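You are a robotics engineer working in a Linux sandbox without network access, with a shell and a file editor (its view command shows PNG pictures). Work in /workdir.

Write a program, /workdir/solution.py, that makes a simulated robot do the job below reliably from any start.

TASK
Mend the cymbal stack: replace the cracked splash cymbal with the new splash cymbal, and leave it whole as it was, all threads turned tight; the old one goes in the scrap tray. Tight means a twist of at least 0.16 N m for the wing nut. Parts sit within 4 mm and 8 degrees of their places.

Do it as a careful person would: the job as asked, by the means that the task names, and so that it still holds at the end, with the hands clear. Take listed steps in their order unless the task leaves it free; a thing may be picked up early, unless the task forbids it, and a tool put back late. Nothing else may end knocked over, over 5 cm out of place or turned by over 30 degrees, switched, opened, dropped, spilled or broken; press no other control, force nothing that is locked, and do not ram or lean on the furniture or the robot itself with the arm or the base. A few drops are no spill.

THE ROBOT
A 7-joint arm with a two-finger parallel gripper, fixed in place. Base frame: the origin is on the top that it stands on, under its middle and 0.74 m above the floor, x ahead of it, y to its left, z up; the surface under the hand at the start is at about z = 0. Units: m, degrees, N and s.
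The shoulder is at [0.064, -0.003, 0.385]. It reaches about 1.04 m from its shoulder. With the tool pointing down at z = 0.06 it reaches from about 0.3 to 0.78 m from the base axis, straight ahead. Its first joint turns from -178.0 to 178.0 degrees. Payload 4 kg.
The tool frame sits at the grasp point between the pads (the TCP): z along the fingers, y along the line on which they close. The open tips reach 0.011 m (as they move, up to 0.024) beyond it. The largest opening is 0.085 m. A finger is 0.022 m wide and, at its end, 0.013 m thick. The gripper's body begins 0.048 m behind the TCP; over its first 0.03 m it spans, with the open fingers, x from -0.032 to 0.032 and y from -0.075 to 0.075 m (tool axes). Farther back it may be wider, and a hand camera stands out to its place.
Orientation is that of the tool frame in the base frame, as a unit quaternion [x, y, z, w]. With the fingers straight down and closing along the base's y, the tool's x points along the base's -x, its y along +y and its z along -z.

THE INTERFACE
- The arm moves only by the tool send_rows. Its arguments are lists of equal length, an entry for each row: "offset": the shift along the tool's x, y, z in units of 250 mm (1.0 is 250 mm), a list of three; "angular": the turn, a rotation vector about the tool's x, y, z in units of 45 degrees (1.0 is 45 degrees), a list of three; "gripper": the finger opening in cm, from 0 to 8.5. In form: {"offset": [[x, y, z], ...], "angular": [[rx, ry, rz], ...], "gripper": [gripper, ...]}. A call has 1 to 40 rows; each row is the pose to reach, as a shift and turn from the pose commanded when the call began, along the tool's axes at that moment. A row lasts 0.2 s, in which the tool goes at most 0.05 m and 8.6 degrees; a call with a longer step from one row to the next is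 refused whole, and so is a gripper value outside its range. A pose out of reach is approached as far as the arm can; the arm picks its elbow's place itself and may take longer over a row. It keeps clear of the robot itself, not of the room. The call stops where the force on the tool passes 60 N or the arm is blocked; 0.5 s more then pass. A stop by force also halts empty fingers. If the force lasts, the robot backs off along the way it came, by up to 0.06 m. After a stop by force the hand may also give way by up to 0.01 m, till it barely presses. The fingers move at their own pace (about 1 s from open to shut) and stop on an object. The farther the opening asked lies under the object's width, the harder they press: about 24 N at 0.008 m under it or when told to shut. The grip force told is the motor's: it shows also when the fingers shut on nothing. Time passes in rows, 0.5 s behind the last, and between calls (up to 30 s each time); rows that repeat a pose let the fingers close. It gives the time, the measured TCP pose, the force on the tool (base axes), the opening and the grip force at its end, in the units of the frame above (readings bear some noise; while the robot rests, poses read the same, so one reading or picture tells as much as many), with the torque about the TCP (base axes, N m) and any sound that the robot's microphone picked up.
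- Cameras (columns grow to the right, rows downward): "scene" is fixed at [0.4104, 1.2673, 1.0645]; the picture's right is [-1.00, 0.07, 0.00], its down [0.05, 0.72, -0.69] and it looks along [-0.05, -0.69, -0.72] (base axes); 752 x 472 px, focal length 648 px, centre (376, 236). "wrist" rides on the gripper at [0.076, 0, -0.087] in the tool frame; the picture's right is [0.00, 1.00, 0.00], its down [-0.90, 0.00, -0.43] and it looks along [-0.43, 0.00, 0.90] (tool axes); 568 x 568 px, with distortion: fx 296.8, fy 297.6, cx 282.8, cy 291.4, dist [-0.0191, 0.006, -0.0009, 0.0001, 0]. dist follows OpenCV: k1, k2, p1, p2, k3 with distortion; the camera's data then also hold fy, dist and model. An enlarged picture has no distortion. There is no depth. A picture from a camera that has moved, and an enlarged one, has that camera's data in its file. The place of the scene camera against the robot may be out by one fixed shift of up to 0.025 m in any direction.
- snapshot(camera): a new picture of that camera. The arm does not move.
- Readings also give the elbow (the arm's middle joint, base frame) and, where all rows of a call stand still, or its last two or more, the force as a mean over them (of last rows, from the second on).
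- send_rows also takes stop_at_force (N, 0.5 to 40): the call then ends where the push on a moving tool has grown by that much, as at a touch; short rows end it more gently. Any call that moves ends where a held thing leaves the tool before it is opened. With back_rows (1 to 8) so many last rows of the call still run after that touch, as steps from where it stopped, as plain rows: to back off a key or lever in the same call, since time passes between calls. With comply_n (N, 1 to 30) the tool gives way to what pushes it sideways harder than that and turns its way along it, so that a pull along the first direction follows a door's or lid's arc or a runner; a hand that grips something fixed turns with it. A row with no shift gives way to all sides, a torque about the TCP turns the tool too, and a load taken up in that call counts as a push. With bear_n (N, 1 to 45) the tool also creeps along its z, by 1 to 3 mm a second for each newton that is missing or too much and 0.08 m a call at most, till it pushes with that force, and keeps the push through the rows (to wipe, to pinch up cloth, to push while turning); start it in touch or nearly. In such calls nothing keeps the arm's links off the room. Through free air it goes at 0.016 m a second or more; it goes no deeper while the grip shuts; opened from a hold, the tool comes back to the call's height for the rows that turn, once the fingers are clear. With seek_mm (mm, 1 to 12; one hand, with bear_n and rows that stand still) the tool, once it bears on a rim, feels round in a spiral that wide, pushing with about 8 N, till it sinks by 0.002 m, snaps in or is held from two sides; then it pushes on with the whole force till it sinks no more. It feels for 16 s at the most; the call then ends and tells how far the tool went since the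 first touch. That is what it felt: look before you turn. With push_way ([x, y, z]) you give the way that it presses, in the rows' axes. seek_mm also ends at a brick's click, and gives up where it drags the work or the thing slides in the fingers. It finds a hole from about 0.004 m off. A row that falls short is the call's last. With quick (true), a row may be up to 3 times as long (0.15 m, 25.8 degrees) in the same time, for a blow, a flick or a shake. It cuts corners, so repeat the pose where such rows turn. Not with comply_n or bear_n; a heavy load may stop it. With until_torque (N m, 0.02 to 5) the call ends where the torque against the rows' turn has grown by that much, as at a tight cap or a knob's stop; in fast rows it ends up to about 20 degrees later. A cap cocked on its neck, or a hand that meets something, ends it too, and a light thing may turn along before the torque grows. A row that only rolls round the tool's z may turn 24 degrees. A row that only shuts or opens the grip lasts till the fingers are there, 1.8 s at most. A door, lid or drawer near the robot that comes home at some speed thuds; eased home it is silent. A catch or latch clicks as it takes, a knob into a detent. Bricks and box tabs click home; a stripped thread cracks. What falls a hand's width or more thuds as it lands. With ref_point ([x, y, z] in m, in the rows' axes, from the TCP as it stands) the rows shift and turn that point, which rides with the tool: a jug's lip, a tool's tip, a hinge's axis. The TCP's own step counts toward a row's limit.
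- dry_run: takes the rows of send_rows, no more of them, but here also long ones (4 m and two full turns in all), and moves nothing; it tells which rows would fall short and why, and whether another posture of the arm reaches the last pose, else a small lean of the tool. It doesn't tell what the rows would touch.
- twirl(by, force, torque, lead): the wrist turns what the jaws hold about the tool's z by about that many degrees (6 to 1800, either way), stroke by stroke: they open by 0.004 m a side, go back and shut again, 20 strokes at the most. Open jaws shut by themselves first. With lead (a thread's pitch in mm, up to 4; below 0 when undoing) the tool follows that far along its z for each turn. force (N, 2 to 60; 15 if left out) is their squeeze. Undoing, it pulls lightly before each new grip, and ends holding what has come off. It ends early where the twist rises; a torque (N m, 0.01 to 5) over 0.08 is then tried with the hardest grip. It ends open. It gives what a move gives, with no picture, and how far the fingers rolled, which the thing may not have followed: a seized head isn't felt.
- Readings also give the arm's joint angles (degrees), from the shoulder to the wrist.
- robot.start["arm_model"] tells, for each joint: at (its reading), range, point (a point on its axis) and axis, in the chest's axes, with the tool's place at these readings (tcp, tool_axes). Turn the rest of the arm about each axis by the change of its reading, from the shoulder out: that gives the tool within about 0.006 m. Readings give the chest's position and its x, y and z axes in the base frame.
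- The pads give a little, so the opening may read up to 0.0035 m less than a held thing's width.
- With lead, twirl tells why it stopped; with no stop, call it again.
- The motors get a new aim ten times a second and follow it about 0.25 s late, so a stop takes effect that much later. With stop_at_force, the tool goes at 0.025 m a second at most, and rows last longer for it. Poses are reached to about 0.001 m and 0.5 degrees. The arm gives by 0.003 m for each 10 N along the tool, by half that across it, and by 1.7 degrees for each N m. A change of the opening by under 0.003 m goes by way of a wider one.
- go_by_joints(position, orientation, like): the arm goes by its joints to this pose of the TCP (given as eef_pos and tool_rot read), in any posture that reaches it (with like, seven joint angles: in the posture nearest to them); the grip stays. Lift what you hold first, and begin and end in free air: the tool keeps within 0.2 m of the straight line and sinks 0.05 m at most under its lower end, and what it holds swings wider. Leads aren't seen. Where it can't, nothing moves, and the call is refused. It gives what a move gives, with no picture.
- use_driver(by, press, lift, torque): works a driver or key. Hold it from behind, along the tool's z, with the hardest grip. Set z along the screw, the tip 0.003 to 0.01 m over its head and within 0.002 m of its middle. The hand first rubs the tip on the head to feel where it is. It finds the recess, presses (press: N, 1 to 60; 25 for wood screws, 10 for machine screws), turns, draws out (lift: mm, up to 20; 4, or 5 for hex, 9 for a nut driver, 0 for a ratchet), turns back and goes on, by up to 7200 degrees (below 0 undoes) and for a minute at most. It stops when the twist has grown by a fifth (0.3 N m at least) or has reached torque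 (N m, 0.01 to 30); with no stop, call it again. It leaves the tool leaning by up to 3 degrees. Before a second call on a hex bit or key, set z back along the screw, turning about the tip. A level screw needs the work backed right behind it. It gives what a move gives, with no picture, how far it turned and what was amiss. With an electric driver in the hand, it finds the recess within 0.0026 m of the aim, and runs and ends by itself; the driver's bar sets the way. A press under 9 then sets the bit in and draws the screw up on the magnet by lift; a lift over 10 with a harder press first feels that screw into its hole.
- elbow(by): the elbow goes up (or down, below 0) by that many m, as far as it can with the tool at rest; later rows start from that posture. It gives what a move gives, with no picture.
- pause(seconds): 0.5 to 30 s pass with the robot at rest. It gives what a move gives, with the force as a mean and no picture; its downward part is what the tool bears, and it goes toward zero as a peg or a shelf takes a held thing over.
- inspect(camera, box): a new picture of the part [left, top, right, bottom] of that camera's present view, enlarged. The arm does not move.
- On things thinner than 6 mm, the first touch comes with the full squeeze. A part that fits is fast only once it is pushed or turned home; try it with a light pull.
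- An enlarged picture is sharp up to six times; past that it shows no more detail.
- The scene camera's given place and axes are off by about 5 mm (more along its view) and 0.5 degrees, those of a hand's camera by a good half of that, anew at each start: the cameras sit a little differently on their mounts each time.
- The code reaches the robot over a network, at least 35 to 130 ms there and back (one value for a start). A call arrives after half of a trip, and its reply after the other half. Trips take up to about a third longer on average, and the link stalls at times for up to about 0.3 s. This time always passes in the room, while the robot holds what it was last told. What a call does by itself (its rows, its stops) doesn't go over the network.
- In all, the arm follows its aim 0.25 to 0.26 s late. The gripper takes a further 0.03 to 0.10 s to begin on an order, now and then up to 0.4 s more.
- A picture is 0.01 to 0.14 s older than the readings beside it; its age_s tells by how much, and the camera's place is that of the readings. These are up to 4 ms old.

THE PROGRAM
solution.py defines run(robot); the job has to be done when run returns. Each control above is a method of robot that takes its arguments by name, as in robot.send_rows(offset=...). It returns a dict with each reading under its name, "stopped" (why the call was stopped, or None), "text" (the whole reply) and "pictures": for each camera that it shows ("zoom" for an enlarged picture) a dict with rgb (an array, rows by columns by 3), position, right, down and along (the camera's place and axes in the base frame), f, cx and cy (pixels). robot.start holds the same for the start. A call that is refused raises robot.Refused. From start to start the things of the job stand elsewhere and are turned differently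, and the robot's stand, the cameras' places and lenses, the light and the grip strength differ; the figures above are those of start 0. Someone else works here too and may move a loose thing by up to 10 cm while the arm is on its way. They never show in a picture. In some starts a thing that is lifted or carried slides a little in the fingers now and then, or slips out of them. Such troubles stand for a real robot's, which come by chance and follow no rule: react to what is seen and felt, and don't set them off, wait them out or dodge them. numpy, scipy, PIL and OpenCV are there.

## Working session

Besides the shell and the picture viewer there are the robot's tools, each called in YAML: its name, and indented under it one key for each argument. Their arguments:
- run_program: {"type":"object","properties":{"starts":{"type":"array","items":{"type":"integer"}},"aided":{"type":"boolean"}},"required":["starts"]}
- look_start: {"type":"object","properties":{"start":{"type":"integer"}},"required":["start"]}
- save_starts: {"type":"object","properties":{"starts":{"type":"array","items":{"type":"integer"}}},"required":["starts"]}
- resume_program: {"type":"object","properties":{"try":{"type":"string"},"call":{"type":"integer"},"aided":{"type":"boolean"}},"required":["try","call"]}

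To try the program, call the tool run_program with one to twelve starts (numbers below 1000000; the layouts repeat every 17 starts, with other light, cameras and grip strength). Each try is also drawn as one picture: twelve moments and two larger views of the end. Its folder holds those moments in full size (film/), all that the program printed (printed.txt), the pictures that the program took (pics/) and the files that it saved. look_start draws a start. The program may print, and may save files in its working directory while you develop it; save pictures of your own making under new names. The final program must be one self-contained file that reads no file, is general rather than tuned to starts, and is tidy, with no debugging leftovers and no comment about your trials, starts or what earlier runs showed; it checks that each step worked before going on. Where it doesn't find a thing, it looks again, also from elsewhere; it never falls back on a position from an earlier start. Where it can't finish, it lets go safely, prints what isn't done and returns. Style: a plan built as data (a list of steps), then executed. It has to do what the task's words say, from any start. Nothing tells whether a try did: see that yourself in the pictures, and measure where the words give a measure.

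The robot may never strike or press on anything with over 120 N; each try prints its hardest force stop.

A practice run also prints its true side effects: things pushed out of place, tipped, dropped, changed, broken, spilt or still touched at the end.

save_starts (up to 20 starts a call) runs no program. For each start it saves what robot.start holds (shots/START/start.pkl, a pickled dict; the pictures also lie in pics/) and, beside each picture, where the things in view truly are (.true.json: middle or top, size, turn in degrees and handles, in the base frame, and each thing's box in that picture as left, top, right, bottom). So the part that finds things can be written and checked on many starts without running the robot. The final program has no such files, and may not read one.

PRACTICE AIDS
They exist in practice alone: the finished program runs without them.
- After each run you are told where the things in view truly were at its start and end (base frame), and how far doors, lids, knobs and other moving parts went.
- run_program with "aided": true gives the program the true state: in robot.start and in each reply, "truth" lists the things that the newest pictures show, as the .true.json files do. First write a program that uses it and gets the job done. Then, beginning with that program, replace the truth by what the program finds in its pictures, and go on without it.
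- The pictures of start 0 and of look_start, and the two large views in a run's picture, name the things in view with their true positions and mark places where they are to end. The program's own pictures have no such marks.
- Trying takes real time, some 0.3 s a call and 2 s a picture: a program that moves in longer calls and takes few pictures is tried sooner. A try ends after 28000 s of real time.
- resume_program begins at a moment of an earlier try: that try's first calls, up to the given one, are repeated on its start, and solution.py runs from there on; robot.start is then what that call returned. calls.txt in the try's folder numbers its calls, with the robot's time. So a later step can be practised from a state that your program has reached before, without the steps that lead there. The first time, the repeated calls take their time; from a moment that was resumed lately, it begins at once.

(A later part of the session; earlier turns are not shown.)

```bash
cd /workdir && ls && wc -l src/*.py && cat dev/build.sh && cat src/a_head.py
```

```text
dev
pics
runs
shots
solution.py
src
start0
v
   94 src/a_head.py
  346 src/b_motion.py
  179 src/c_view.py
  205 src/d_find.py
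  216 src/e_parts.py
  745 src/f_job.py
 1785 total
#!/bin/bash
cd /workdir
if [ "$1" = final ]; then cat src/[a-y]_*.py > solution.py; else cat src/[a-y]_*.py dev/probe.py > solution.py; fi
python3 -m pyflakes solution.py 2>/dev/null; python3 -c "import ast;ast.parse(open('solution.py').read())"; wc -l solution.py
"""Mend the cymbal stack: swap the cracked splash for the new one and screw the stack up again.

The nut and the felt are handled from above.  The cymbals are wider than the jaws, so they are
pinched by the rim with the hand on its side; the top felt rides along in the cup of the chime.
Units: m, degrees, N, N m.  Heights of parts are given above the table.
"""
import copy
import dataclasses
import itertools
import math
from dataclasses import dataclass

import cv2
import numpy as np
from scipy import ndimage, signal
from scipy.spatial.transform import Rotation

UP = np.array([0.0, 0.0, 1.0])

# The parts.
SPLASH_RADIUS, SPLASH_HEIGHT = 0.076, 0.017
CHIME_RADIUS, CHIME_HEIGHT, CHIME_FOOT = 0.054, 0.020, 0.0205
FELT_RADIUS, FELT_HEIGHT, FELT_BORE = 0.019, 0.012, 0.00525
HUB_RADIUS, HUB_HEIGHT, NUT_BORE = 0.011, 0.016, 0.0045
WING_RADIUS, WING_THICKNESS, NUT_HEIGHT = 0.025, 0.0044, 0.023
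WING = np.array([(0.011, 0.0035), (0.022, 0.0105), (0.0245, 0.018), (0.021, 0.0225), (0.016, 0.0205), (0.011, 0.0155)])
SHEET = 0.0015
TRAY_HALF, TRAY_FLOOR, TRAY_RIM = 0.098, 0.004, 0.026
CHART_HEIGHT = 0.28

# The heights at which their bores begin, and the rod.
HOLDER_SEAT, SPLASH_SEAT, FELT_SEAT, CHIME_SEAT, NUT_SEAT = 0.0805, 0.1075, 0.109, 0.121, 0.136
HOLDER_TOP, THREAD_TOP, ROD_TOP = 0.091, 0.144, 0.150
STAND_TIERS = [(0.06, 0.0, 0.016), (0.021, 0.0, SPLASH_SEAT), (0.005, 0.0, ROD_TOP)]
HOLDER_TIERS = [(0.05, 0.0, 0.016), (0.019, 0.0, HOLDER_SEAT), (0.005, 0.0, HOLDER_TOP)]
THREAD_PITCH = 0.00125
TIGHT = 0.16

# The robot: its hand in tool axes, and its own stand in the base frame.
TIP_REACH, FINGER_HALF = 0.0235, 0.011
HAND_SPHERES = np.array([
    [0, 0, -0.115, 0.044], [0, 0, -0.075, 0.038], [0, 0.05, -0.055, 0.022], [0, -0.05, -0.055, 0.022],
    [0, 0.038, -0.012, 0.016], [0, -0.038, -0.012, 0.016], [0, 0, 0.008, 0.018],
    [0.08, 0, -0.098, 0.03], [-0.06, 0, -0.11, 0.03], [0.05, 0.02, -0.165, 0.032], [0.05, -0.02, -0.165, 0.032]])
PLATFORM = np.array([[-0.09, -0.11, 0.068], [0.12, 0.218, 0.102]])
POSTS = [(np.array([-0.058, 0.169]), 0.035, 0.07, 2.0), (np.array([-0.058, 0.169]), 0.085, 0.6, 2.0),
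         (np.array([0.064, 0.0]), 0.05, 0.07, 0.15), (np.zeros(2), 0.11, -1.0, 0.07)]


class Trouble(Exception):
    """A step did not work out."""


class Slipped(Trouble):
    """The part is no longer in the fingers."""


# ----------------------------------------------------------------------------------------------
# Geometry

def ahead(heading):
    return np.array([math.cos(math.radians(heading)), math.sin(math.radians(heading)), 0.0])


def heading_of(vector):
    return math.degrees(math.atan2(vector[1], vector[0]))


def at(place, z):
    return np.array([place[0], place[1], z])


def apart(a, b):
    return math.hypot(a[0] - b[0], a[1] - b[1])


def turn(vector):
    return Rotation.from_rotvec(vector, degrees=True).as_matrix()


def facing(heading, pitch=90.0, side=1):
    """Tool axes with the fingers pitched down along a heading, closing in that upright plane."""
    cos, sin = math.cos(math.radians(pitch)), math.sin(math.radians(pitch))
    z = ahead(heading) * cos - UP * sin
    y = side * (ahead(heading) * sin + UP * cos)
    return np.column_stack([np.cross(y, z), y, z])


def outside(*gaps):
    """Signed distance to a prism, from the signed distances along its separate directions."""
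    gaps = np.stack(np.broadcast_arrays(*gaps))
    return np.linalg.norm(np.maximum(gaps, 0), axis=0) + np.minimum(gaps.max(0), 0)
```

```bash
cd /workdir && cat src/b_motion.py
```

```text
# ----------------------------------------------------------------------------------------------
# Kinematics and planning

class Chain:
    """The arm's kinematics, for many postures at once."""

    def __init__(self, start):
        model, chest = start["arm_model"], np.array(start["chest position"])
        self.zero = np.array(model["at"])
        self.limits = np.array(model["range"])
        self.points = np.array(model["point"]) + chest
        self.hinges = np.array(model["axis"]) / np.linalg.norm(model["axis"], axis=1)[:, None]
        self.tcp = np.array(model["tcp"]) + chest
        self.axes = np.array(model["tool_axes"]).T
        joints, _, tcp, axes = (value[0] for value in self.frames(np.zeros((1, 7))))
        self.shoulder, self.upright = at(joints[0], joints[1, 2]), axes
        self.upper, self.fore, self.hand = np.diff([joints[1, 2], joints[3, 2], joints[5, 2], tcp[2]])

    def frames(self, q):
        """Joint points, joint axes, TCP and tool axes of each posture."""
        rot, shift = np.tile(np.eye(3), (len(q), 1, 1)), np.zeros((len(q), 3))
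        joints, hinges = [], []
        for i in range(7):
            joints.append(rot @ self.points[i] + shift)
            hinges.append(rot @ self.hinges[i])
            rot = rot @ turn((q[:, i] - self.zero[i])[:, None] * self.hinges[i])
            shift = joints[-1] - rot @ self.points[i]
        return np.stack(joints, 1), np.stack(hinges, 1), rot @ self.tcp + shift, rot @ self.axes

    def follow(self, q, places, axes, rounds=4):
        """The nearest postures that reach the poses, and by how much they miss."""
        for _ in range(rounds):
            joints, hinges, tcp, tool = self.frames(q)
            twist = Rotation.from_matrix(axes @ tool.transpose(0, 2, 1)).as_rotvec()
            miss = np.hstack([places - tcp, 0.3 * twist])
            jac = np.concatenate([np.cross(hinges, tcp[:, None] - joints), 0.3 * hinges], axis=2)
            pull = np.linalg.solve(jac.transpose(0, 2, 1) @ jac + 1e-4 * np.eye(6), miss[..., None])
            q = q + np.clip(np.degrees(jac @ pull)[..., 0], -25, 25)
        return q, np.linalg.norm(miss, axis=1)

    def postures(self, places, axes, swivels):
        """Elbow-up postures for the poses, with the elbow swung aside by the given angles."""
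        line = places - self.hand * axes[:, :, 2] - self.shoulder
        span = np.linalg.norm(line, axis=1)
        line /= span[:, None]
        span = np.clip(span, 0.15, self.upper + self.fore - 0.005)
        lift = np.arccos((self.upper ** 2 + span ** 2 - self.fore ** 2) / (2 * self.upper * span))
        bend = 180 - np.degrees(np.arccos((self.upper ** 2 + self.fore ** 2 - span ** 2) / (2 * self.upper * self.fore)))
        hinge = np.cross(UP, line)
        hinge = Rotation.from_rotvec(line * np.radians(swivels)[:, None]).apply(hinge / np.linalg.norm(hinge, axis=1)[:, None])
        upper = Rotation.from_rotvec(-hinge * lift[:, None]).apply(line)
        arm = np.stack([np.cross(hinge, upper), hinge, upper], axis=2)
        wrist = (arm @ turn(bend[:, None] * np.array([0, 1.0, 0]))).transpose(0, 2, 1) @ axes @ self.upright.T
        q = np.column_stack([self.euler(arm) * [1, 1, -1], bend, self.euler(wrist) * [-1, 1, -1]])
        return self.follow(q, places, axes)

    @staticmethod
    def euler(m):
        return np.degrees(np.column_stack([np.arctan2(m[:, 1, 2], m[:, 0, 2]), np.arccos(np.clip(m[:, 2, 2], -1, 1)),
                                           np.arctan2(m[:, 2, 1], -m[:, 2, 0])]))

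    def slack(self, q):
        """Degrees left to the nearest joint limit."""
        return np.minimum(q - self.limits[:, 0], self.limits[:, 1] - q).min(axis=1)

    def spheres(self, q, load):
        """Centres and radii of spheres round the links, then round the hand and its load."""
        joints, _, tcp, tool = self.frames(q)
        links = [(1, 3, 0.056, (0.25, 0.45, 0.65, 0.82, 1)), (3, 5, 0.05, (0.2, 0.4, 0.6, 0.8, 1)), (5, 6, 0.045, (0.3, 0.6, 0.9))]
        centres = [joints[:, a] + k * (joints[:, b] - joints[:, a]) for a, b, _, ks in links for k in ks]
        radii = [radius for _, _, radius, ks in links for _ in ks]
        hand = np.vstack([HAND_SPHERES, load])
        centres = np.concatenate([np.stack(centres, 1), tcp[:, None] + hand[:, :3] @ tool.transpose(0, 2, 1)], axis=1)
        return centres, np.r_[radii, hand[:, 3]], len(radii)


class Room:
    """What the arm must keep clear of, and where the table is free."""

    CELL = 0.005

    def __init__(self):
        self.things = {}
        self.tray = self.wall = None
        self.cells = self.table_top = self.table_margin = self.tall_distance = self.unseen = None

    def chart(self, cells, table, floor, tall):
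        """Takes in a map of bare table, open floor and tall things; away from the floor, a wall is taken to run along the table."""
        spots = cells[table]
        normal = min((ahead(heading)[:2] for heading in range(180)), key=lambda way: np.ptp(spots @ way))
        beyond = np.sign((cells - spots.mean(0)) @ normal)
        normal *= 1 if beyond[tall].sum() >= beyond[floor].sum() else -1
        self.cells, self.wall = cells, (normal, (spots @ normal).max())
        outline = cv2.convexHull(np.argwhere(table)[:, ::-1].astype(np.int32))
        self.table_top = cv2.fillConvexPoly(np.zeros(table.shape, np.float32), outline, 1.0)
        self.table_margin = ndimage.distance_transform_edt(table) * self.CELL
        self.tall_distance = ndimage.distance_transform_edt(~tall) * self.CELL if tall.any() else np.ones(tall.shape)
        self.unseen = ndimage.uniform_filter((~table & ~floor).astype(float), 15)

    def note(self, name, place, tiers):
        """Takes in a round thing as tiers of (radius, foot, top)."""
        self.things[name] = [(np.array(place[:2]), *tier) for tier in tiers]

    def lookup(self, grid, points):
        cells = (points[..., :2] - self.cells[0, 0]) / self.CELL
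        return ndimage.map_coordinates(grid, [cells[..., 1], cells[..., 0]], order=1, mode="nearest")

    def off_tray(self, points):
        centre, heading = self.tray
        local = np.abs((points[..., :2] - centre) @ turn(UP * heading)[:2, :2]) - TRAY_HALF
        return outside(local[..., 0], local[..., 1])

    def vacant(self, cells, ignore):
        """Where there is table or tray, and nothing that is known stands on it."""
        points = np.insert(cells, 2, 0.01, axis=-1)
        return (self.lookup(self.table_top, points) > 0.5) & (self.distance(points, ("tray", *ignore)) > 0.002)

    def distance(self, points, ignore=()):
        """Distance from each point to the nearest obstacle other than the table."""
        z = points[..., 2]
        gaps = [outside(*np.moveaxis(np.abs(points - PLATFORM.mean(0)) - np.ptp(PLATFORM, axis=0) / 2, -1, 0))]
        for centre, radius, foot, top in sum((tiers for name, tiers in self.things.items() if name not in ignore), POSTS):
            gaps.append(outside(np.linalg.norm(points[..., :2] - centre, axis=-1) - radius, np.maximum(foot - z, z - top)))
        if self.tray is not None and "tray" not in ignore:
            gaps.append(outside(self.off_tray(points), z - TRAY_RIM))
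        if self.tall_distance is not None:
            gaps.append(outside(self.lookup(self.tall_distance, points), z - CHART_HEIGHT))
        if self.wall is not None:
            gaps.append(self.wall[1] - points[..., :2] @ self.wall[0])
        return np.min(gaps, axis=0)


@dataclass
class Station:
    """One way to do a bit of work: the poses that the hand passes, the first one in free air."""
    poses: list
    way: object = None
    cost: float = 0.0
    posture: np.ndarray = None


class Planner:
    """Chooses among stations and finds joint paths between them."""

    SWIVELS = (0, -12, 12, -25, 25, -40, 40)
    SQUEEZE = 40

    def __init__(self, chain, room):
        self.chain, self.room = chain, room
        self.load = np.zeros((0, 4))
        self.bumps = []

    def clearance(self, q, ignore=None):
        """Least gap of each posture; at work (ignore given) the hand may be at the table and the ignored things."""
        centres, radii, links = self.chain.spheres(q, self.load)
        gaps = np.minimum(self.room.distance(centres), centres[..., 2]) - radii
        if ignore is not None:
            gaps[:, links:] = self.room.distance(centres[:, links:], ignore) - radii[links:]
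        return gaps.min(axis=1)

    def rank(self, stations, now, ignore=()):
        """The stations that the arm can work at, each with its best posture, the best first; a tight squeeze comes last."""
        if not stations:
            return []
        count = len(self.SWIVELS)
        places = np.repeat([[pose[0] for pose in station.poses] for station in stations], count, axis=0)
        axes = np.repeat([[pose[1] for pose in station.poses] for station in stations], count, axis=0)
        swivels = np.tile(self.SWIVELS, len(stations))
        first, miss = self.chain.postures(places[:, 0], axes[:, 0], swivels)
        q, gap, slack, wrist = first, self.clearance(first), self.chain.slack(first), np.abs(first[:, 5])
        for i in range(1, places.shape[1]):
            swing = Rotation.from_matrix(axes[:, i] @ axes[:, i - 1].transpose(0, 2, 1)).as_rotvec(degrees=True)
            for k in (0.5, 1.0):
                place = places[:, i - 1] + k * (places[:, i] - places[:, i - 1])
                q, off = self.chain.follow(q, place, turn(k * swing) @ axes[:, i - 1])
                miss, gap = np.maximum(miss, off), np.minimum(gap, self.clearance(q, ignore))
                slack, wrist = np.minimum(slack, self.chain.slack(q)), np.minimum(wrist, np.abs(q[:, 5]))
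        cost = (np.repeat([station.cost for station in stations], count) + (np.maximum(0.045 - gap, 0) / 0.02) ** 2
                + (np.maximum(15 - slack, 0) / 8) ** 2 + (np.maximum(25 - wrist, 0) / 12) ** 2
                + (swivels / 35) ** 2 + np.abs(first - now).max(axis=1) / 300)
        wrists = places - self.chain.hand * axes[..., 2]
        for bump in self.bumps:
            cost += 30 * np.exp(-(np.linalg.norm(wrists - bump, axis=2).min(axis=1) / 0.15) ** 2)
        if self.room.unseen is not None:
            cost += 2 * (self.room.lookup(self.room.unseen, wrists) * (wrists[..., 2] < 0.3)).max(axis=1)
        cost += self.SQUEEZE * np.where(gap < -0.004, gap / -0.004, 0)
        cost[(miss > 0.002) | (gap < -0.015) | (slack < 0)] = np.inf
        ranked = []
        for i, station in enumerate(stations):
            best = i * count + np.argmin(cost[i * count:(i + 1) * count])
            if np.isfinite(cost[best]):
                ranked.append(Station(station.poses, station.way, cost[best], first[best]))
        return sorted(ranked, key=lambda station: station.cost)

    def sweep(self, station):
        """Spheres (x, y, z, radius) round all that the arm passes at a station."""
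        q, spheres = station.posture[None], []
        for place, axes in station.poses:
            q = self.chain.follow(q, place[None], axes[None], rounds=8)[0]
            centres, radii, _ = self.chain.spheres(q, self.load)
            spheres.append(np.c_[centres[0], radii])
        return np.vstack(spheres)

    def path(self, start, goal, level=None):
        """Postures that lead from one to the other in the clear; a tool direction given as level stays near upright."""
        ends = np.array([start, goal])
        need = min(0.02, self.clearance(ends).min() - 0.004)
        _, _, places, axes = self.chain.frames(ends)

        def fit(route):
            q = np.vstack([np.linspace(a, b, int(np.abs(a - b).max() / 2) + 2) for a, b in zip(route, route[1:])])
            tipped = level is not None and (self.chain.frames(q)[3] @ level)[:, 2].min() < math.cos(math.radians(28))
            return not tipped and self.chain.slack(np.array(route[1:])).min() >= 0 and self.clearance(q).min() >= need

        routes = [[start, goal]]
        for height in (0.22, 0.26, 0.32, 0.38, 0.44):
            raised = np.column_stack([places[:, :2], np.maximum(places[:, 2], height)])
            a, b = self.chain.follow(ends, raised, axes, rounds=8)[0]
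            routes += [[start, a, goal], [start, b, goal], [start, a, b, goal]]
        scatter = np.random.default_rng(0).normal(size=(150, 7)) * np.linspace(5, 30, 150)[:, None]
        routes += [[start, via, goal] for via in ends.mean(0) + scatter]
        return next((route[1:] for route in routes if fit(route)), None)

    def risk(self, route):
        """The cost of carrying a load along a route: it grows with how far and how high that goes."""
        places = self.chain.frames(np.vstack([np.linspace(a, b, 10) for a, b in zip(route, route[1:])]))[2]
        way, height = np.linalg.norm(np.diff(places, axis=0), axis=1).sum(), places[:, 2].max() - places[[0, -1], 2].max()
        return (2 * way + 20 * height) * (len(self.load) > 0)


# ----------------------------------------------------------------------------------------------
# Moving

class Arm:
    """Moves in the base frame; place and axes are what was commanded, tcp and tool what is measured."""

    def __init__(self, robot, planner):
        self.robot, self.planner = robot, planner
        self.read(robot.start)
        self.place, self.axes = self.tcp, self.tool
        self.opening = 0.0 if self.squeeze > 5 else min(self.gap, 0.085)

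    def read(self, reply):
        self.tcp, self.tool = np.array(reply["eef_pos"]), Rotation.from_quat(reply["tool_rot"]).as_matrix()
        self.force, self.torque = np.array(reply.get("mean force", reply["ft_force"])), np.array(reply["torque"])
        self.gap, self.squeeze = reply["finger_gap"], reply["gripper_force"]
        self.joints = np.array(reply["joint angles"])
        return reply

    def finish(self, reply, place, axes):
        """Takes in the reply to a move; True where the move ran to its end."""
        self.read(reply)
        why = reply["stopped"] or ""
        short = "out of reach" in reply["text"]
        if "asked" in why and np.allclose(axes, self.axes):
            way = place - self.place
            self.place = self.place + way * np.clip((self.tcp - self.place) @ way / max(way @ way, 1e-9), 0, 1)
        else:
            self.place, self.axes = (self.tcp, self.tool) if why or short else (place, axes)
        if "left the tool" in why:
            raise Slipped("the part left the fingers")
        if why and "asked" not in why:
            self.planner.bumps.append(self.tcp - self.planner.chain.hand * self.tool[:, 2])
            raise Trouble(why)
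        if short and np.linalg.norm(place - self.tcp) > 0.004 and not why:
            raise Trouble("a pose was out of reach")
        return not why

    def send(self, rows, **options):
        """Runs rows of (place, axes, opening)."""
        for i in range(0, len(rows), 40):
            batch = rows[i:i + 40]
            reply = self.robot.send_rows(
                offset=[(self.axes.T @ (place - self.place) / 0.25).tolist() for place, _, _ in batch],
                angular=[(Rotation.from_matrix(self.axes.T @ axes).as_rotvec(degrees=True) / 45).tolist() for _, axes, _ in batch],
                gripper=[100 * float(opening) for _, _, opening in batch], **options)
            self.opening = batch[-1][2]
            if not self.finish(reply, *batch[-1][:2]):
                return False
        return True

    def line(self, place, axes=None, opening=None, step=0.03, angle=8.0):
        """Rows from the commanded pose straight to another."""
        axes = self.axes if axes is None else axes
        opening = self.opening if opening is None else opening
        swing = Rotation.from_matrix(self.axes.T @ axes).as_rotvec(degrees=True)
        count = max(1, math.ceil(max(np.linalg.norm(place - self.place) / step, np.linalg.norm(swing) / angle)))
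        return [(self.place + k * (place - self.place), self.axes @ turn(k * swing), opening)
                for k in np.arange(1, count + 1) / count]

    def move(self, place, axes=None, opening=None, step=0.03, angle=8.0, rest=0, **options):
        rows = self.line(place, axes, opening, step, angle)
        return self.send(rows + rows[-1:] * rest, **options)

    def shift(self, by, **options):
        return self.move(self.place + by, **options)

    def grip(self, opening):
        self.move(self.place, opening=opening, rest=1)

    def settle(self, target, point=np.zeros(3), within=0.0005, tries=5):
        """Works the play out of the joints until a point that rides with the tool is at the target."""
        for _ in range(tries):
            miss = target - self.tcp - self.tool @ point
            if np.linalg.norm(miss * [1, 1, 0.5]) < within:
                break
            self.shift(miss * (1.0 if np.linalg.norm(miss) > 0.003 else 0.65))

    def seek(self, force, width):
        """Bears on a rim and feels round for the hole in it."""
        self.read(self.robot.send_rows(offset=[[0, 0, 0]] * 3, angular=[[0, 0, 0]] * 3, gripper=[100 * self.opening] * 3,
                                       bear_n=force, seek_mm=1000 * width))
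        self.place, self.axes = self.tcp, self.tool

    def go(self, stations, ignore=(), level=None):
        """Goes to the first pose of the best station that it finds a way to, and returns that station."""
        choices = []
        for station in self.planner.rank(stations, self.joints, ignore)[:8]:
            if choices and station.cost >= min(choices)[0]:
                break
            route = self.planner.path(self.joints, station.posture, level)
            if route is not None:
                choices.append((station.cost + self.planner.risk([self.joints] + route), len(choices), station, route))
        if not choices:
            raise Trouble("no clear way for the arm")
        *_, station, route = min(choices)
        self.travel(route, station.poses[0])
        return station

    def travel(self, route, pose):
        legs, last = [], self.joints
        for posture in route:
            count = math.ceil((np.abs(posture - last) / [45, 45, 60, 45, 90, 60, 360]).max() + 1e-6)
            legs += list(np.linspace(last, posture, count + 1)[1:])
            last = posture
        _, _, places, axes = self.planner.chain.frames(np.array(legs))
        places[-1], axes[-1] = pose
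        for posture, place, tool in zip(legs, places, axes):
            try:
                reply = self.robot.go_by_joints(position=place.tolist(), like=posture.tolist(),
                                                orientation=Rotation.from_matrix(tool).as_quat().tolist())
                self.finish(reply, place, tool)
            except self.robot.Refused:
                self.move(place, tool)
```

```bash
cd /workdir && cat src/c_view.py src/d_find.py
```

```text
# ----------------------------------------------------------------------------------------------
# Pictures

def camera_pose(picture):
    axes = np.column_stack([picture[key] for key in ("right", "down", "along")])
    return np.array(picture["position"], float), Rotation.from_matrix(axes).as_matrix()


class View:
    """A picture with its camera, which rides on a mount (place, axes) on the pose (tcp, tool)."""

    def __init__(self, picture, mount, tcp=np.zeros(3), tool=np.eye(3)):
        self.rgb = np.asarray(picture["rgb"], np.float32)
        self.focal = np.array([picture["f"], picture.get("fy", picture["f"])], float)
        self.centre = np.array([picture["cx"], picture["cy"]], float)
        self.warp = np.array(picture.get("dist", np.zeros(5)), float)
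        self.clear = np.pad(np.ones(np.subtract(self.rgb.shape[:2], 4), np.uint8), 2)
        self.tcp, self.tool = tcp, tool
        self.remount(mount)

    def remount(self, mount):
        self.place, self.axes = self.tcp + self.tool @ mount[0], self.tool @ mount[1]

    def project(self, points):
        local = (points - self.place) @ self.axes
        x, y = (np.clip(local[..., i] / np.maximum(local[..., 2], 1e-3), -2, 2) for i in (0, 1))
        k1, k2, p1, p2, k3 = self.warp
        r2 = x * x + y * y
        radial = 1 + r2 * (k1 + r2 * (k2 + r2 * k3))
        bent = [x * radial + 2 * p1 * x * y + p2 * (r2 + 2 * x * x), y * radial + p1 * (r2 + 2 * y * y) + 2 * p2 * x * y]
        return np.stack(bent, axis=-1) * self.focal + self.centre

    def scale(self, points):
        """Pixels per metre at the points."""
        return self.focal[0] / np.maximum((points - self.place) @ self.axes[:, 2], 0.01)

    def hide(self, points):
        """Leaves out what a convex body covers."""
        cv2.fillConvexPoly(self.clear, cv2.convexHull(np.round(self.project(points)).astype(np.int32)), 0)

    def reds(self):
        """The same view with nothing in it but how red things are, so that glints make no edges."""
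        view = copy.copy(self)
        view.rgb = np.dstack([np.maximum(self.rgb[..., 0] - self.rgb[..., 1:].max(axis=2), 0)] * 3)
        return view

    def hull(self, points, count):
        """The outline of the convex body round the points, as seen from here."""
        order = cv2.convexHull(self.project(points).astype(np.float32), returnPoints=False)[:, 0]
        corners = points[np.r_[order, order[0]]]
        along = np.r_[0, np.cumsum(np.linalg.norm(np.diff(corners, axis=0), axis=1))]
        return np.column_stack([np.interp(np.linspace(0, along[-1], count, endpoint=False), along, line) for line in corners.T])

    def hide_hand(self, gap, margin=0.0015):
        """Leaves out the palm, and the pad, heel and link of each finger."""
        half, tip = gap / 2, TIP_REACH - 0.013 * (gap / 0.085) ** 3
        bodies = [[(0.036, 0.0, 0.1, -0.064), (0.036, 0.0, 0.1, -0.08)],
                  [(0.011, half, half + 0.008, tip), (0.011, half, half + 0.014, tip - 0.04)],
                  [(0.0135, half, half + 0.04, tip - 0.034), (0.0135, half + 0.03 + 0.3 * half, 0.1, -0.07)],
                  [(0.0195, half, half + 0.02, tip - 0.04), (0.0195, 0.004 + 0.25 * half, 0.035 + half, -0.075)]]
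        for side, body in itertools.product((1, -1), bodies):
            corners = [(sign * (x + margin), side * y, z + margin) for x, inner, outer, z in body
                       for sign in (1, -1) for y in (inner - margin, outer + margin)]
            self.hide(self.tcp + np.array(corners) @ self.tool.T)

    def sample(self, pixels, image=None):
        """Colours at a table of pixels, and whether each is in plain view."""
        u, v = pixels[..., 0].astype(np.float32), pixels[..., 1].astype(np.float32)
        colours = cv2.remap(self.rgb if image is None else image, u, v, cv2.INTER_LINEAR, borderMode=cv2.BORDER_REPLICATE)
        return colours, cv2.remap(self.clear, u, v, cv2.INTER_NEAREST) > 0

    def overhead(self, cells, z):
        """The picture as seen from straight above, true to scale at that height."""
        return self.sample(self.project(np.dstack([cells, np.full(cells.shape[:2], z)])))

    def edges(self, outline, reach):
        """The strongest edge across each point of a closed outline, within reach: pixel, normal and strength."""
        pixels, scale = self.project(outline), self.scale(outline)
        along = np.roll(pixels, -1, axis=0) - np.roll(pixels, 1, axis=0)
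        along /= np.linalg.norm(along, axis=1)[:, None] + 1e-9
        normals = along[:, ::-1] * [1, -1]
        normals *= np.sign(((pixels - pixels.mean(0)) * normals).sum())
        span = max(reach * np.median(scale), 2.0)
        steps = np.arange(-span - 2, span + 2.1, 0.5)
        probes = pixels[:, None] + steps[:, None] * normals[:, None]
        strips = [self.sample(probes + k * along[:, None]) for k in (-1.5, 0, 1.5)]
        colours = ndimage.gaussian_filter1d(np.mean([strip[0] for strip in strips], axis=0), 1.6, axis=1, order=1)
        slope = 2 * np.linalg.norm(colours, axis=2) * strips[1][1]
        peaks = (slope[:, 1:-1] >= slope[:, :-2]) & (slope[:, 1:-1] > slope[:, 2:]) & (np.abs(steps[1:-1]) <= span)
        rating = np.sqrt(slope[:, 1:-1]) * peaks * (1 - 0.4 * (steps[1:-1] / (span + 2)) ** 2)
        rows, best = np.arange(len(pixels)), rating.argmax(axis=1) + 1
        before, peak, after = (slope[rows, best + k] for k in (-1, 0, 1))
        offset = steps[best] + 0.25 * (after - before) / np.maximum(2 * peak - before - after, 1e-6) * (rating.max(axis=1) > 0)
        strength = peak * (rating.max(axis=1) > 0) * (before * after > 0)
        return pixels + offset[:, None] * normals, normals, strength, strips[1][1][:, len(steps) // 2]


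def grid(centre, half, cell):
    steps = np.arange(-half, half + cell / 2, cell)
    return np.dstack(np.meshgrid(centre[0] + steps, centre[1] + steps))


def circle(centre, radius, axes=np.eye(3), count=120):
    angles = np.linspace(0, 2 * np.pi, count, endpoint=False)
    return centre + radius * np.column_stack([np.cos(angles), np.sin(angles)]) @ axes[:, :2].T


def tint(colours):
    """Hue in degrees (red is 0), saturation and brightness."""
    hsv = cv2.cvtColor(np.ascontiguousarray(colours, np.float32) / 255, cv2.COLOR_RGB2HSV)
    return (hsv[..., 0] + 90) % 360 - 90, hsv[..., 1], hsv[..., 2]


def painted(colours, paint):
    """Where the colours are those of a paint: a range of hue, and a least saturation."""
    hue, saturation, brightness = tint(colours)
    return (hue > paint[0]) & (hue < paint[1]) & (saturation > paint[2]) & (brightness > 0.1)


def grain(colours, clear):
    """The direction across the edge in each cell, as a doubled angle; its size is near 1 on a plain edge."""
    down, right = np.gradient(cv2.GaussianBlur(np.sqrt(colours), (0, 0), 0.8), axis=(0, 1))
    slope = right + 1j * down
    return (slope ** 2).sum(2) / ((np.abs(slope) ** 2).sum(2) + 0.25 ** 2) * clear


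def offsets(reach, cell):
    return grid((0, 0), (math.ceil(reach / cell) + 1) * cell, cell) @ [1, 1j]


def band(distance, low, high, cell):
    return np.clip(np.minimum(distance - low, high - distance) / cell + 0.5, 0, 1)


def ring_pattern(radius, cell):
    spots = offsets(radius + cell, cell)
    return band(np.abs(spots), radius - cell, radius + cell, cell) * np.exp(2j * np.angle(spots))


def wing_pattern(heading, cell):
    way = np.exp(1j * math.radians(heading))
    spots = offsets(WING_RADIUS, cell) / way
    return (-way ** 2 * band(np.abs(spots.real), HUB_RADIUS + 0.002, WING_RADIUS - 0.001, cell)
            * band(np.abs(spots.imag), WING_THICKNESS / 2 - cell, WING_THICKNESS / 2 + cell, cell))


def match(field, pattern):
    """For each cell, how well the pattern round it agrees with the field (1 is fully)."""
    kernel = np.conj(pattern[::-1, ::-1]) / np.abs(pattern).sum()
    return signal.fftconvolve(field.astype(np.complex64), kernel.astype(np.complex64), "same").real


def fit_outlines(outlines, guess, spread, reaches, noise=0.0003):
    """Fits outlines to the edges in their pictures.

    outlines(values) lists (view, points, swell); guess and spread tell what is known of the values beforehand.
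    Gives the values, their uncertainty, and for each outline the share of it that lies on an edge.
    """
    values = np.array(guess, float)
    for reach in reaches:
        found = [view.edges(points, reach) for view, points, _ in outlines(values)]

        def gaps(trial):
            return [((view.project(points) - pixels) * normals).sum(1) / view.scale(points) + swell
                    for (view, points, swell), (pixels, normals, _, _) in zip(outlines(trial), found)]

        weights = np.concatenate([np.clip((strength - 1.5) / 6, 0, 1) for _, _, strength, _ in found])
        width = max(reach / 4, noise)
        for _ in range(4):
            miss = np.concatenate(gaps(values))
            jac = np.column_stack([np.concatenate(gaps(values + 0.01 * step)) - miss for step in np.diag(spread)]) / 0.01
            trust = weights / (1 + (miss / width) ** 2) ** 2 / (3 * width) ** 2
            information = jac.T @ (jac * trust[:, None]) + np.eye(len(values))
            values = values - spread * np.linalg.solve(information, jac.T @ (trust * miss) + (values - guess) / spread)
    shares = [((np.abs(gap) < 2 * noise) & (strength > 3) & seen).sum() / max(seen.sum(), 0.3 * len(seen))
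              for gap, (_, _, strength, seen) in zip(gaps(values), found)]
    return values, spread * np.sqrt(np.diag(np.linalg.inv(information))), shares


# ----------------------------------------------------------------------------------------------
# Finding things

RED, GOLD, BRONZE, BLUE = (-25, 14, 0.28), (28, 62, 0.5), (15, 45, 0.3), (205, 245, 0.35)


@dataclass
class Sighting:
    place: np.ndarray
    score: float
    heading: float = 0.0
    tilt: float = 0.0


def likeliest(sightings):
    return max(sightings, key=lambda sighting: sighting.score)


class Look:
    """How a thing looks from above; scores tells for each cell how likely it stands there, and how it would be turned."""
    tilt = 0.0

    def spot(self, view, near, half, base=0.0, free=None):
        """The best place for the thing within a square, at that height, and where free(cells) allows."""
        cells = grid(near, half + self.reach + 3 * self.cell, self.cell)
        score, heading = self.scores(view, cells, base)
        score[np.abs(cells - near[:2]).max(axis=2) > half] = 0
        if free:
            score[~free(cells)] = 0
        peak = np.unravel_index(score.argmax(), score.shape)
        return Sighting(at(cells[peak], base), float(score[peak]), float(heading[peak]), self.tilt)


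@dataclass(frozen=True)
class Round(Look):
    """A round thing: its edges (radius, height), and a ring (inner, outer, height) of its paint."""
    rims: tuple
    cell: float
    paint: tuple = None
    patch: tuple = None

    @property
    def reach(self):
        return max(max(self.rims)[0], WING_RADIUS)

    def scores(self, view, cells, base):
        score = np.mean([match(grain(*view.overhead(cells, base + z)), ring_pattern(radius, self.cell))
                         for radius, z in self.rims], axis=0)
        if self.paint:
            inner, outer, z = self.patch
            colours, clear = view.overhead(cells, base + z)
            share = match(painted(colours, self.paint) & clear, band(np.abs(offsets(outer, self.cell)), inner, outer, self.cell))
            score *= np.clip(0.3 + share / 0.4, 0, 1)
        return score, np.zeros_like(score)

    def refine(self, view, place):
        """The place to a fraction of a millimetre."""
        def outlines(values):
            return [(view, circle(at(values, place[2] + z), radius), values[2]) for radius, z in self.rims]
        values = fit_outlines(outlines, [*place[:2], 0], np.array([0.003, 0.003, 0.0003]), (0.002, 0.0012, 0.0008))[0]
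        return at(values, place[2])


class Winged(Round):
    """A round thing with two wings."""

    def scores(self, view, cells, base):
        field = grain(*view.overhead(cells, base + NUT_HEIGHT - 0.002))
        headings = np.arange(0, 180, 6)
        wings = np.array([match(field, wing_pattern(heading, self.cell)) for heading in headings])
        return 0.6 * super().scores(view, cells, base)[0] + 0.4 * wings.max(axis=0), headings[wings.argmax(axis=0)]


@dataclass(frozen=True)
class Tumbled(Look):
    """The wing nut at rest, tipped about its wings and rolled about its bore; its place is between the wing tips, which are so high."""
    height: float
    tilt: float = 0.0
    roll: float = 0.0
    cell = 0.0008
    reach = 0.03

    def pattern(self, heading, sight):
        """Its edges as they are seen along a line of sight."""
        axes = turn(heading * UP) @ turn([self.tilt, 0, 0]) @ turn(self.roll * UP)
        far, near = sorted((0 * UP, HUB_HEIGHT * UP), key=lambda end: -sight @ axes @ end)
        bodies = [np.array([(side * x, y * WING_THICKNESS, z) for x, z in WING for y in (-0.5, 0.5)]) for side in (1, -1)]
        bodies += [np.vstack([circle(far, HUB_RADIUS), circle(near, HUB_RADIUS)]), circle(near, HUB_RADIUS), circle(near, NUT_BORE)]
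        sketch = np.zeros((*offsets(self.reach, self.cell).shape, 1), np.uint8)
        for shade, body in zip((80, 80, 160, 240, 160), bodies):
            points = (body - WING[2, 1] * UP) @ axes.T
            corners = (points - points[:, 2:] * sight / sight[2])[:, :2] / self.cell + len(sketch) // 2
            cv2.fillConvexPoly(sketch, cv2.convexHull(np.round(16 * corners).astype(np.int32)), shade, cv2.LINE_AA, 4)
        return grain(np.dstack([(sketch / 160) ** 2] * 3), True)

    def scores(self, view, cells, base):
        field = grain(*view.overhead(cells, base + self.height))
        sight = at(cells.mean(axis=(0, 1)), base) - view.place
        headings = np.arange(0, 360, 6)
        scores = np.array([match(field, self.pattern(heading, sight)) for heading in headings])
        return scores.max(axis=0), headings[scores.argmax(axis=0)]


SPLASH_RIM = 2 * SHEET - SPLASH_HEIGHT
NEW_LOOK = Round(((SPLASH_RADIUS, SPLASH_RIM),), 0.002, GOLD, (0.025, 0.07, -0.01))
OLD_LOOK = Round(((SPLASH_RADIUS, SPLASH_RIM),), 0.002, BRONZE, (0.025, 0.07, -0.01))
FELT_LOOK = Round(((FELT_RADIUS, FELT_HEIGHT), (FELT_BORE, FELT_HEIGHT)), 0.001, RED, (0.007, 0.017, FELT_HEIGHT))
SEATED_FELT_LOOK = dataclasses.replace(FELT_LOOK, rims=FELT_LOOK.rims[:1])
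CHIME_LOOK = Round(((CHIME_RADIUS, CHIME_HEIGHT),), 0.001)
NUT_LOOK = Winged(((HUB_RADIUS, HUB_HEIGHT), (NUT_BORE, HUB_HEIGHT)), 0.0007)
NUT_RESTS = [Tumbled(WING[2, 1]), Tumbled(0.005, 140)] + [Tumbled(HUB_RADIUS, 90, roll) for roll in (-20, 0, 20)]
STACK_LOOK = Round(((CHIME_RADIUS, CHIME_SEAT + CHIME_HEIGHT), (SPLASH_RADIUS, SPLASH_SEAT + SPLASH_RIM)), 0.002,
                   RED, (0.011, 0.02, NUT_SEAT))


def calibrate(views, mount, place):
    """The hand camera's mount and the axis of the stack, from pictures of the stack taken all round it."""
    def shifted(values):
        return mount[0] + values[:3], turn(values[3:6]) @ mount[1]

    def outlines(values):
        for view in views:
            view.remount(shifted(values))
        return [(view, circle(at(values[6 + 3 * i:], z), radius), values[8 + 3 * i])
                for view in views for i, (radius, z) in enumerate(STACK_LOOK.rims)]

    seen = np.concatenate([STACK_LOOK.spot(view, place, 0.024).place[:2] for view in views])
    rough = np.linalg.lstsq(np.vstack([np.c_[np.eye(2), -view.tool[:2, :2]] for view in views]), seen, rcond=None)[0]
    guess = np.r_[rough[2:], np.zeros(4), rough[:2], 0, rough[:2], 0]
    spread = np.r_[[0.0035] * 3, [0.35] * 3, [0.005, 0.005, 0.0002] * 2]
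    values, _, shares = fit_outlines(outlines, guess, spread, (0.005, 0.003, 0.002, 0.001, 0.0006), 0.00015)
    return shifted(values), at((values[6:8] + values[9:11]) / 2, 0.0), np.mean(shares)


def disc(radius):
    return cv2.getStructuringElement(cv2.MORPH_ELLIPSE, (2 * radius + 1,) * 2)


def reshaped(mask, operation, radius):
    return cv2.morphologyEx(mask.astype(np.uint8), operation, disc(radius)) > 0


def regions(mask, least):
    labels, count = ndimage.label(mask)
    return [labels == i + 1 for i in np.flatnonzero(np.bincount(labels.ravel(), minlength=count + 1)[1:] >= least)]


def map_table(views, stack):
    """Cells round the stack, and for each: bare table, open floor, or covered by the printed chart that stands there."""
    cells = grid(stack, 0.75, Room.CELL)
    around = np.abs(np.linalg.norm(cells - stack[:2], axis=2) - 0.14) < 0.04
    table, floor, chart = np.zeros((3, *around.shape), bool)
    for view in views:
        colours, clear = view.overhead(cells, 0.0)
        tone = np.log(cv2.GaussianBlur(colours, (0, 0), 0.7) + 6)
        shades = np.dstack([tone[..., :2] - tone[..., 1:], tone[..., 1]])
        sample = shades[around & clear][::5]
        if len(sample) < 100:
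            continue
        alike = np.linalg.norm(sample[:, None, :2] - sample[:, :2], axis=2) < 0.04
        shades -= np.median(sample[alike[alike.sum(1).argmax()]], axis=0)
        warmth, slope = shades[..., :2].sum(2), np.hypot(*np.gradient(shades[..., 2]))
        plain = clear & (np.linalg.norm(shades[..., :2], axis=2) < 0.1) & (slope < 0.07)
        for region in regions(reshaped(plain, cv2.MORPH_OPEN, 1), 100):
            if (region & around).sum() > 40:
                table |= region
        floor |= reshaped(clear & (warmth > 0.4), cv2.MORPH_OPEN, 2)
        pale = clear & (warmth > 0.1) & (warmth < 0.42) & (shades[..., 2] > -0.15)
        for region in regions(reshaped(pale, cv2.MORPH_OPEN, 1), 200):
            board = ndimage.binary_fill_holes(reshaped(region, cv2.MORPH_CLOSE, 3))
            inside = reshaped(board, cv2.MORPH_ERODE, 3)
            if inside.sum() > 300 and (slope[inside] > 0.1).mean() > 0.1:
                chart |= board
    chart = ndimage.binary_propagation(chart & reshaped(table, cv2.MORPH_DILATE, 6), mask=chart)
    chart = reshaped(chart, cv2.MORPH_CLOSE, 14) & ~reshaped(table, cv2.MORPH_OPEN, 6)
    return cells, table & ~chart, floor, chart


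def spot_tray(views, near, half=0.6):
    """The middle and heading of the tray, and the share of it that is seen blue."""
    cell = 0.003
    cells = grid(near, half, cell)
    blue, other = np.zeros((2, *cells.shape[:2]), bool)
    for view in views:
        colours, clear = view.overhead(cells, TRAY_RIM)
        paint = painted(colours, BLUE) & painted(view.overhead(cells, TRAY_FLOOR)[0], BLUE)
        blue |= clear & paint
        other |= clear & ~paint & ~behind_platform(view, np.dstack([cells, np.full(cells.shape[:2], TRAY_RIM)]))
    evidence = np.where(blue & ~other, 1, np.where(other & ~blue, -1, 0)).astype(np.float32)
    best = (0.0, np.array(near[:2]), 0.0)
    for heading in range(0, 90, 3):
        spots = offsets(1.45 * TRAY_HALF, cell) * np.exp(-1j * math.radians(heading))
        score = match(evidence, 1.0 * (np.maximum(np.abs(spots.real), np.abs(spots.imag)) < TRAY_HALF))
        if score.max() > best[0]:
            best = (float(score.max()), cells[score > score.max() - 0.004].mean(0), heading)
    return Sighting(at(best[1], 0.0), best[0], best[2])


def behind_platform(view, points):
    """Where the robot's own platform is in the line of sight."""
    k = (PLATFORM[1, 2] - points[..., 2:]) / (view.place[2] - points[..., 2:])
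    crossing = (points + k * (view.place - points))[..., :2]
    return ((crossing > PLATFORM[0, :2] - 0.015) & (crossing < PLATFORM[1, :2] + 0.015)).all(axis=-1)
```

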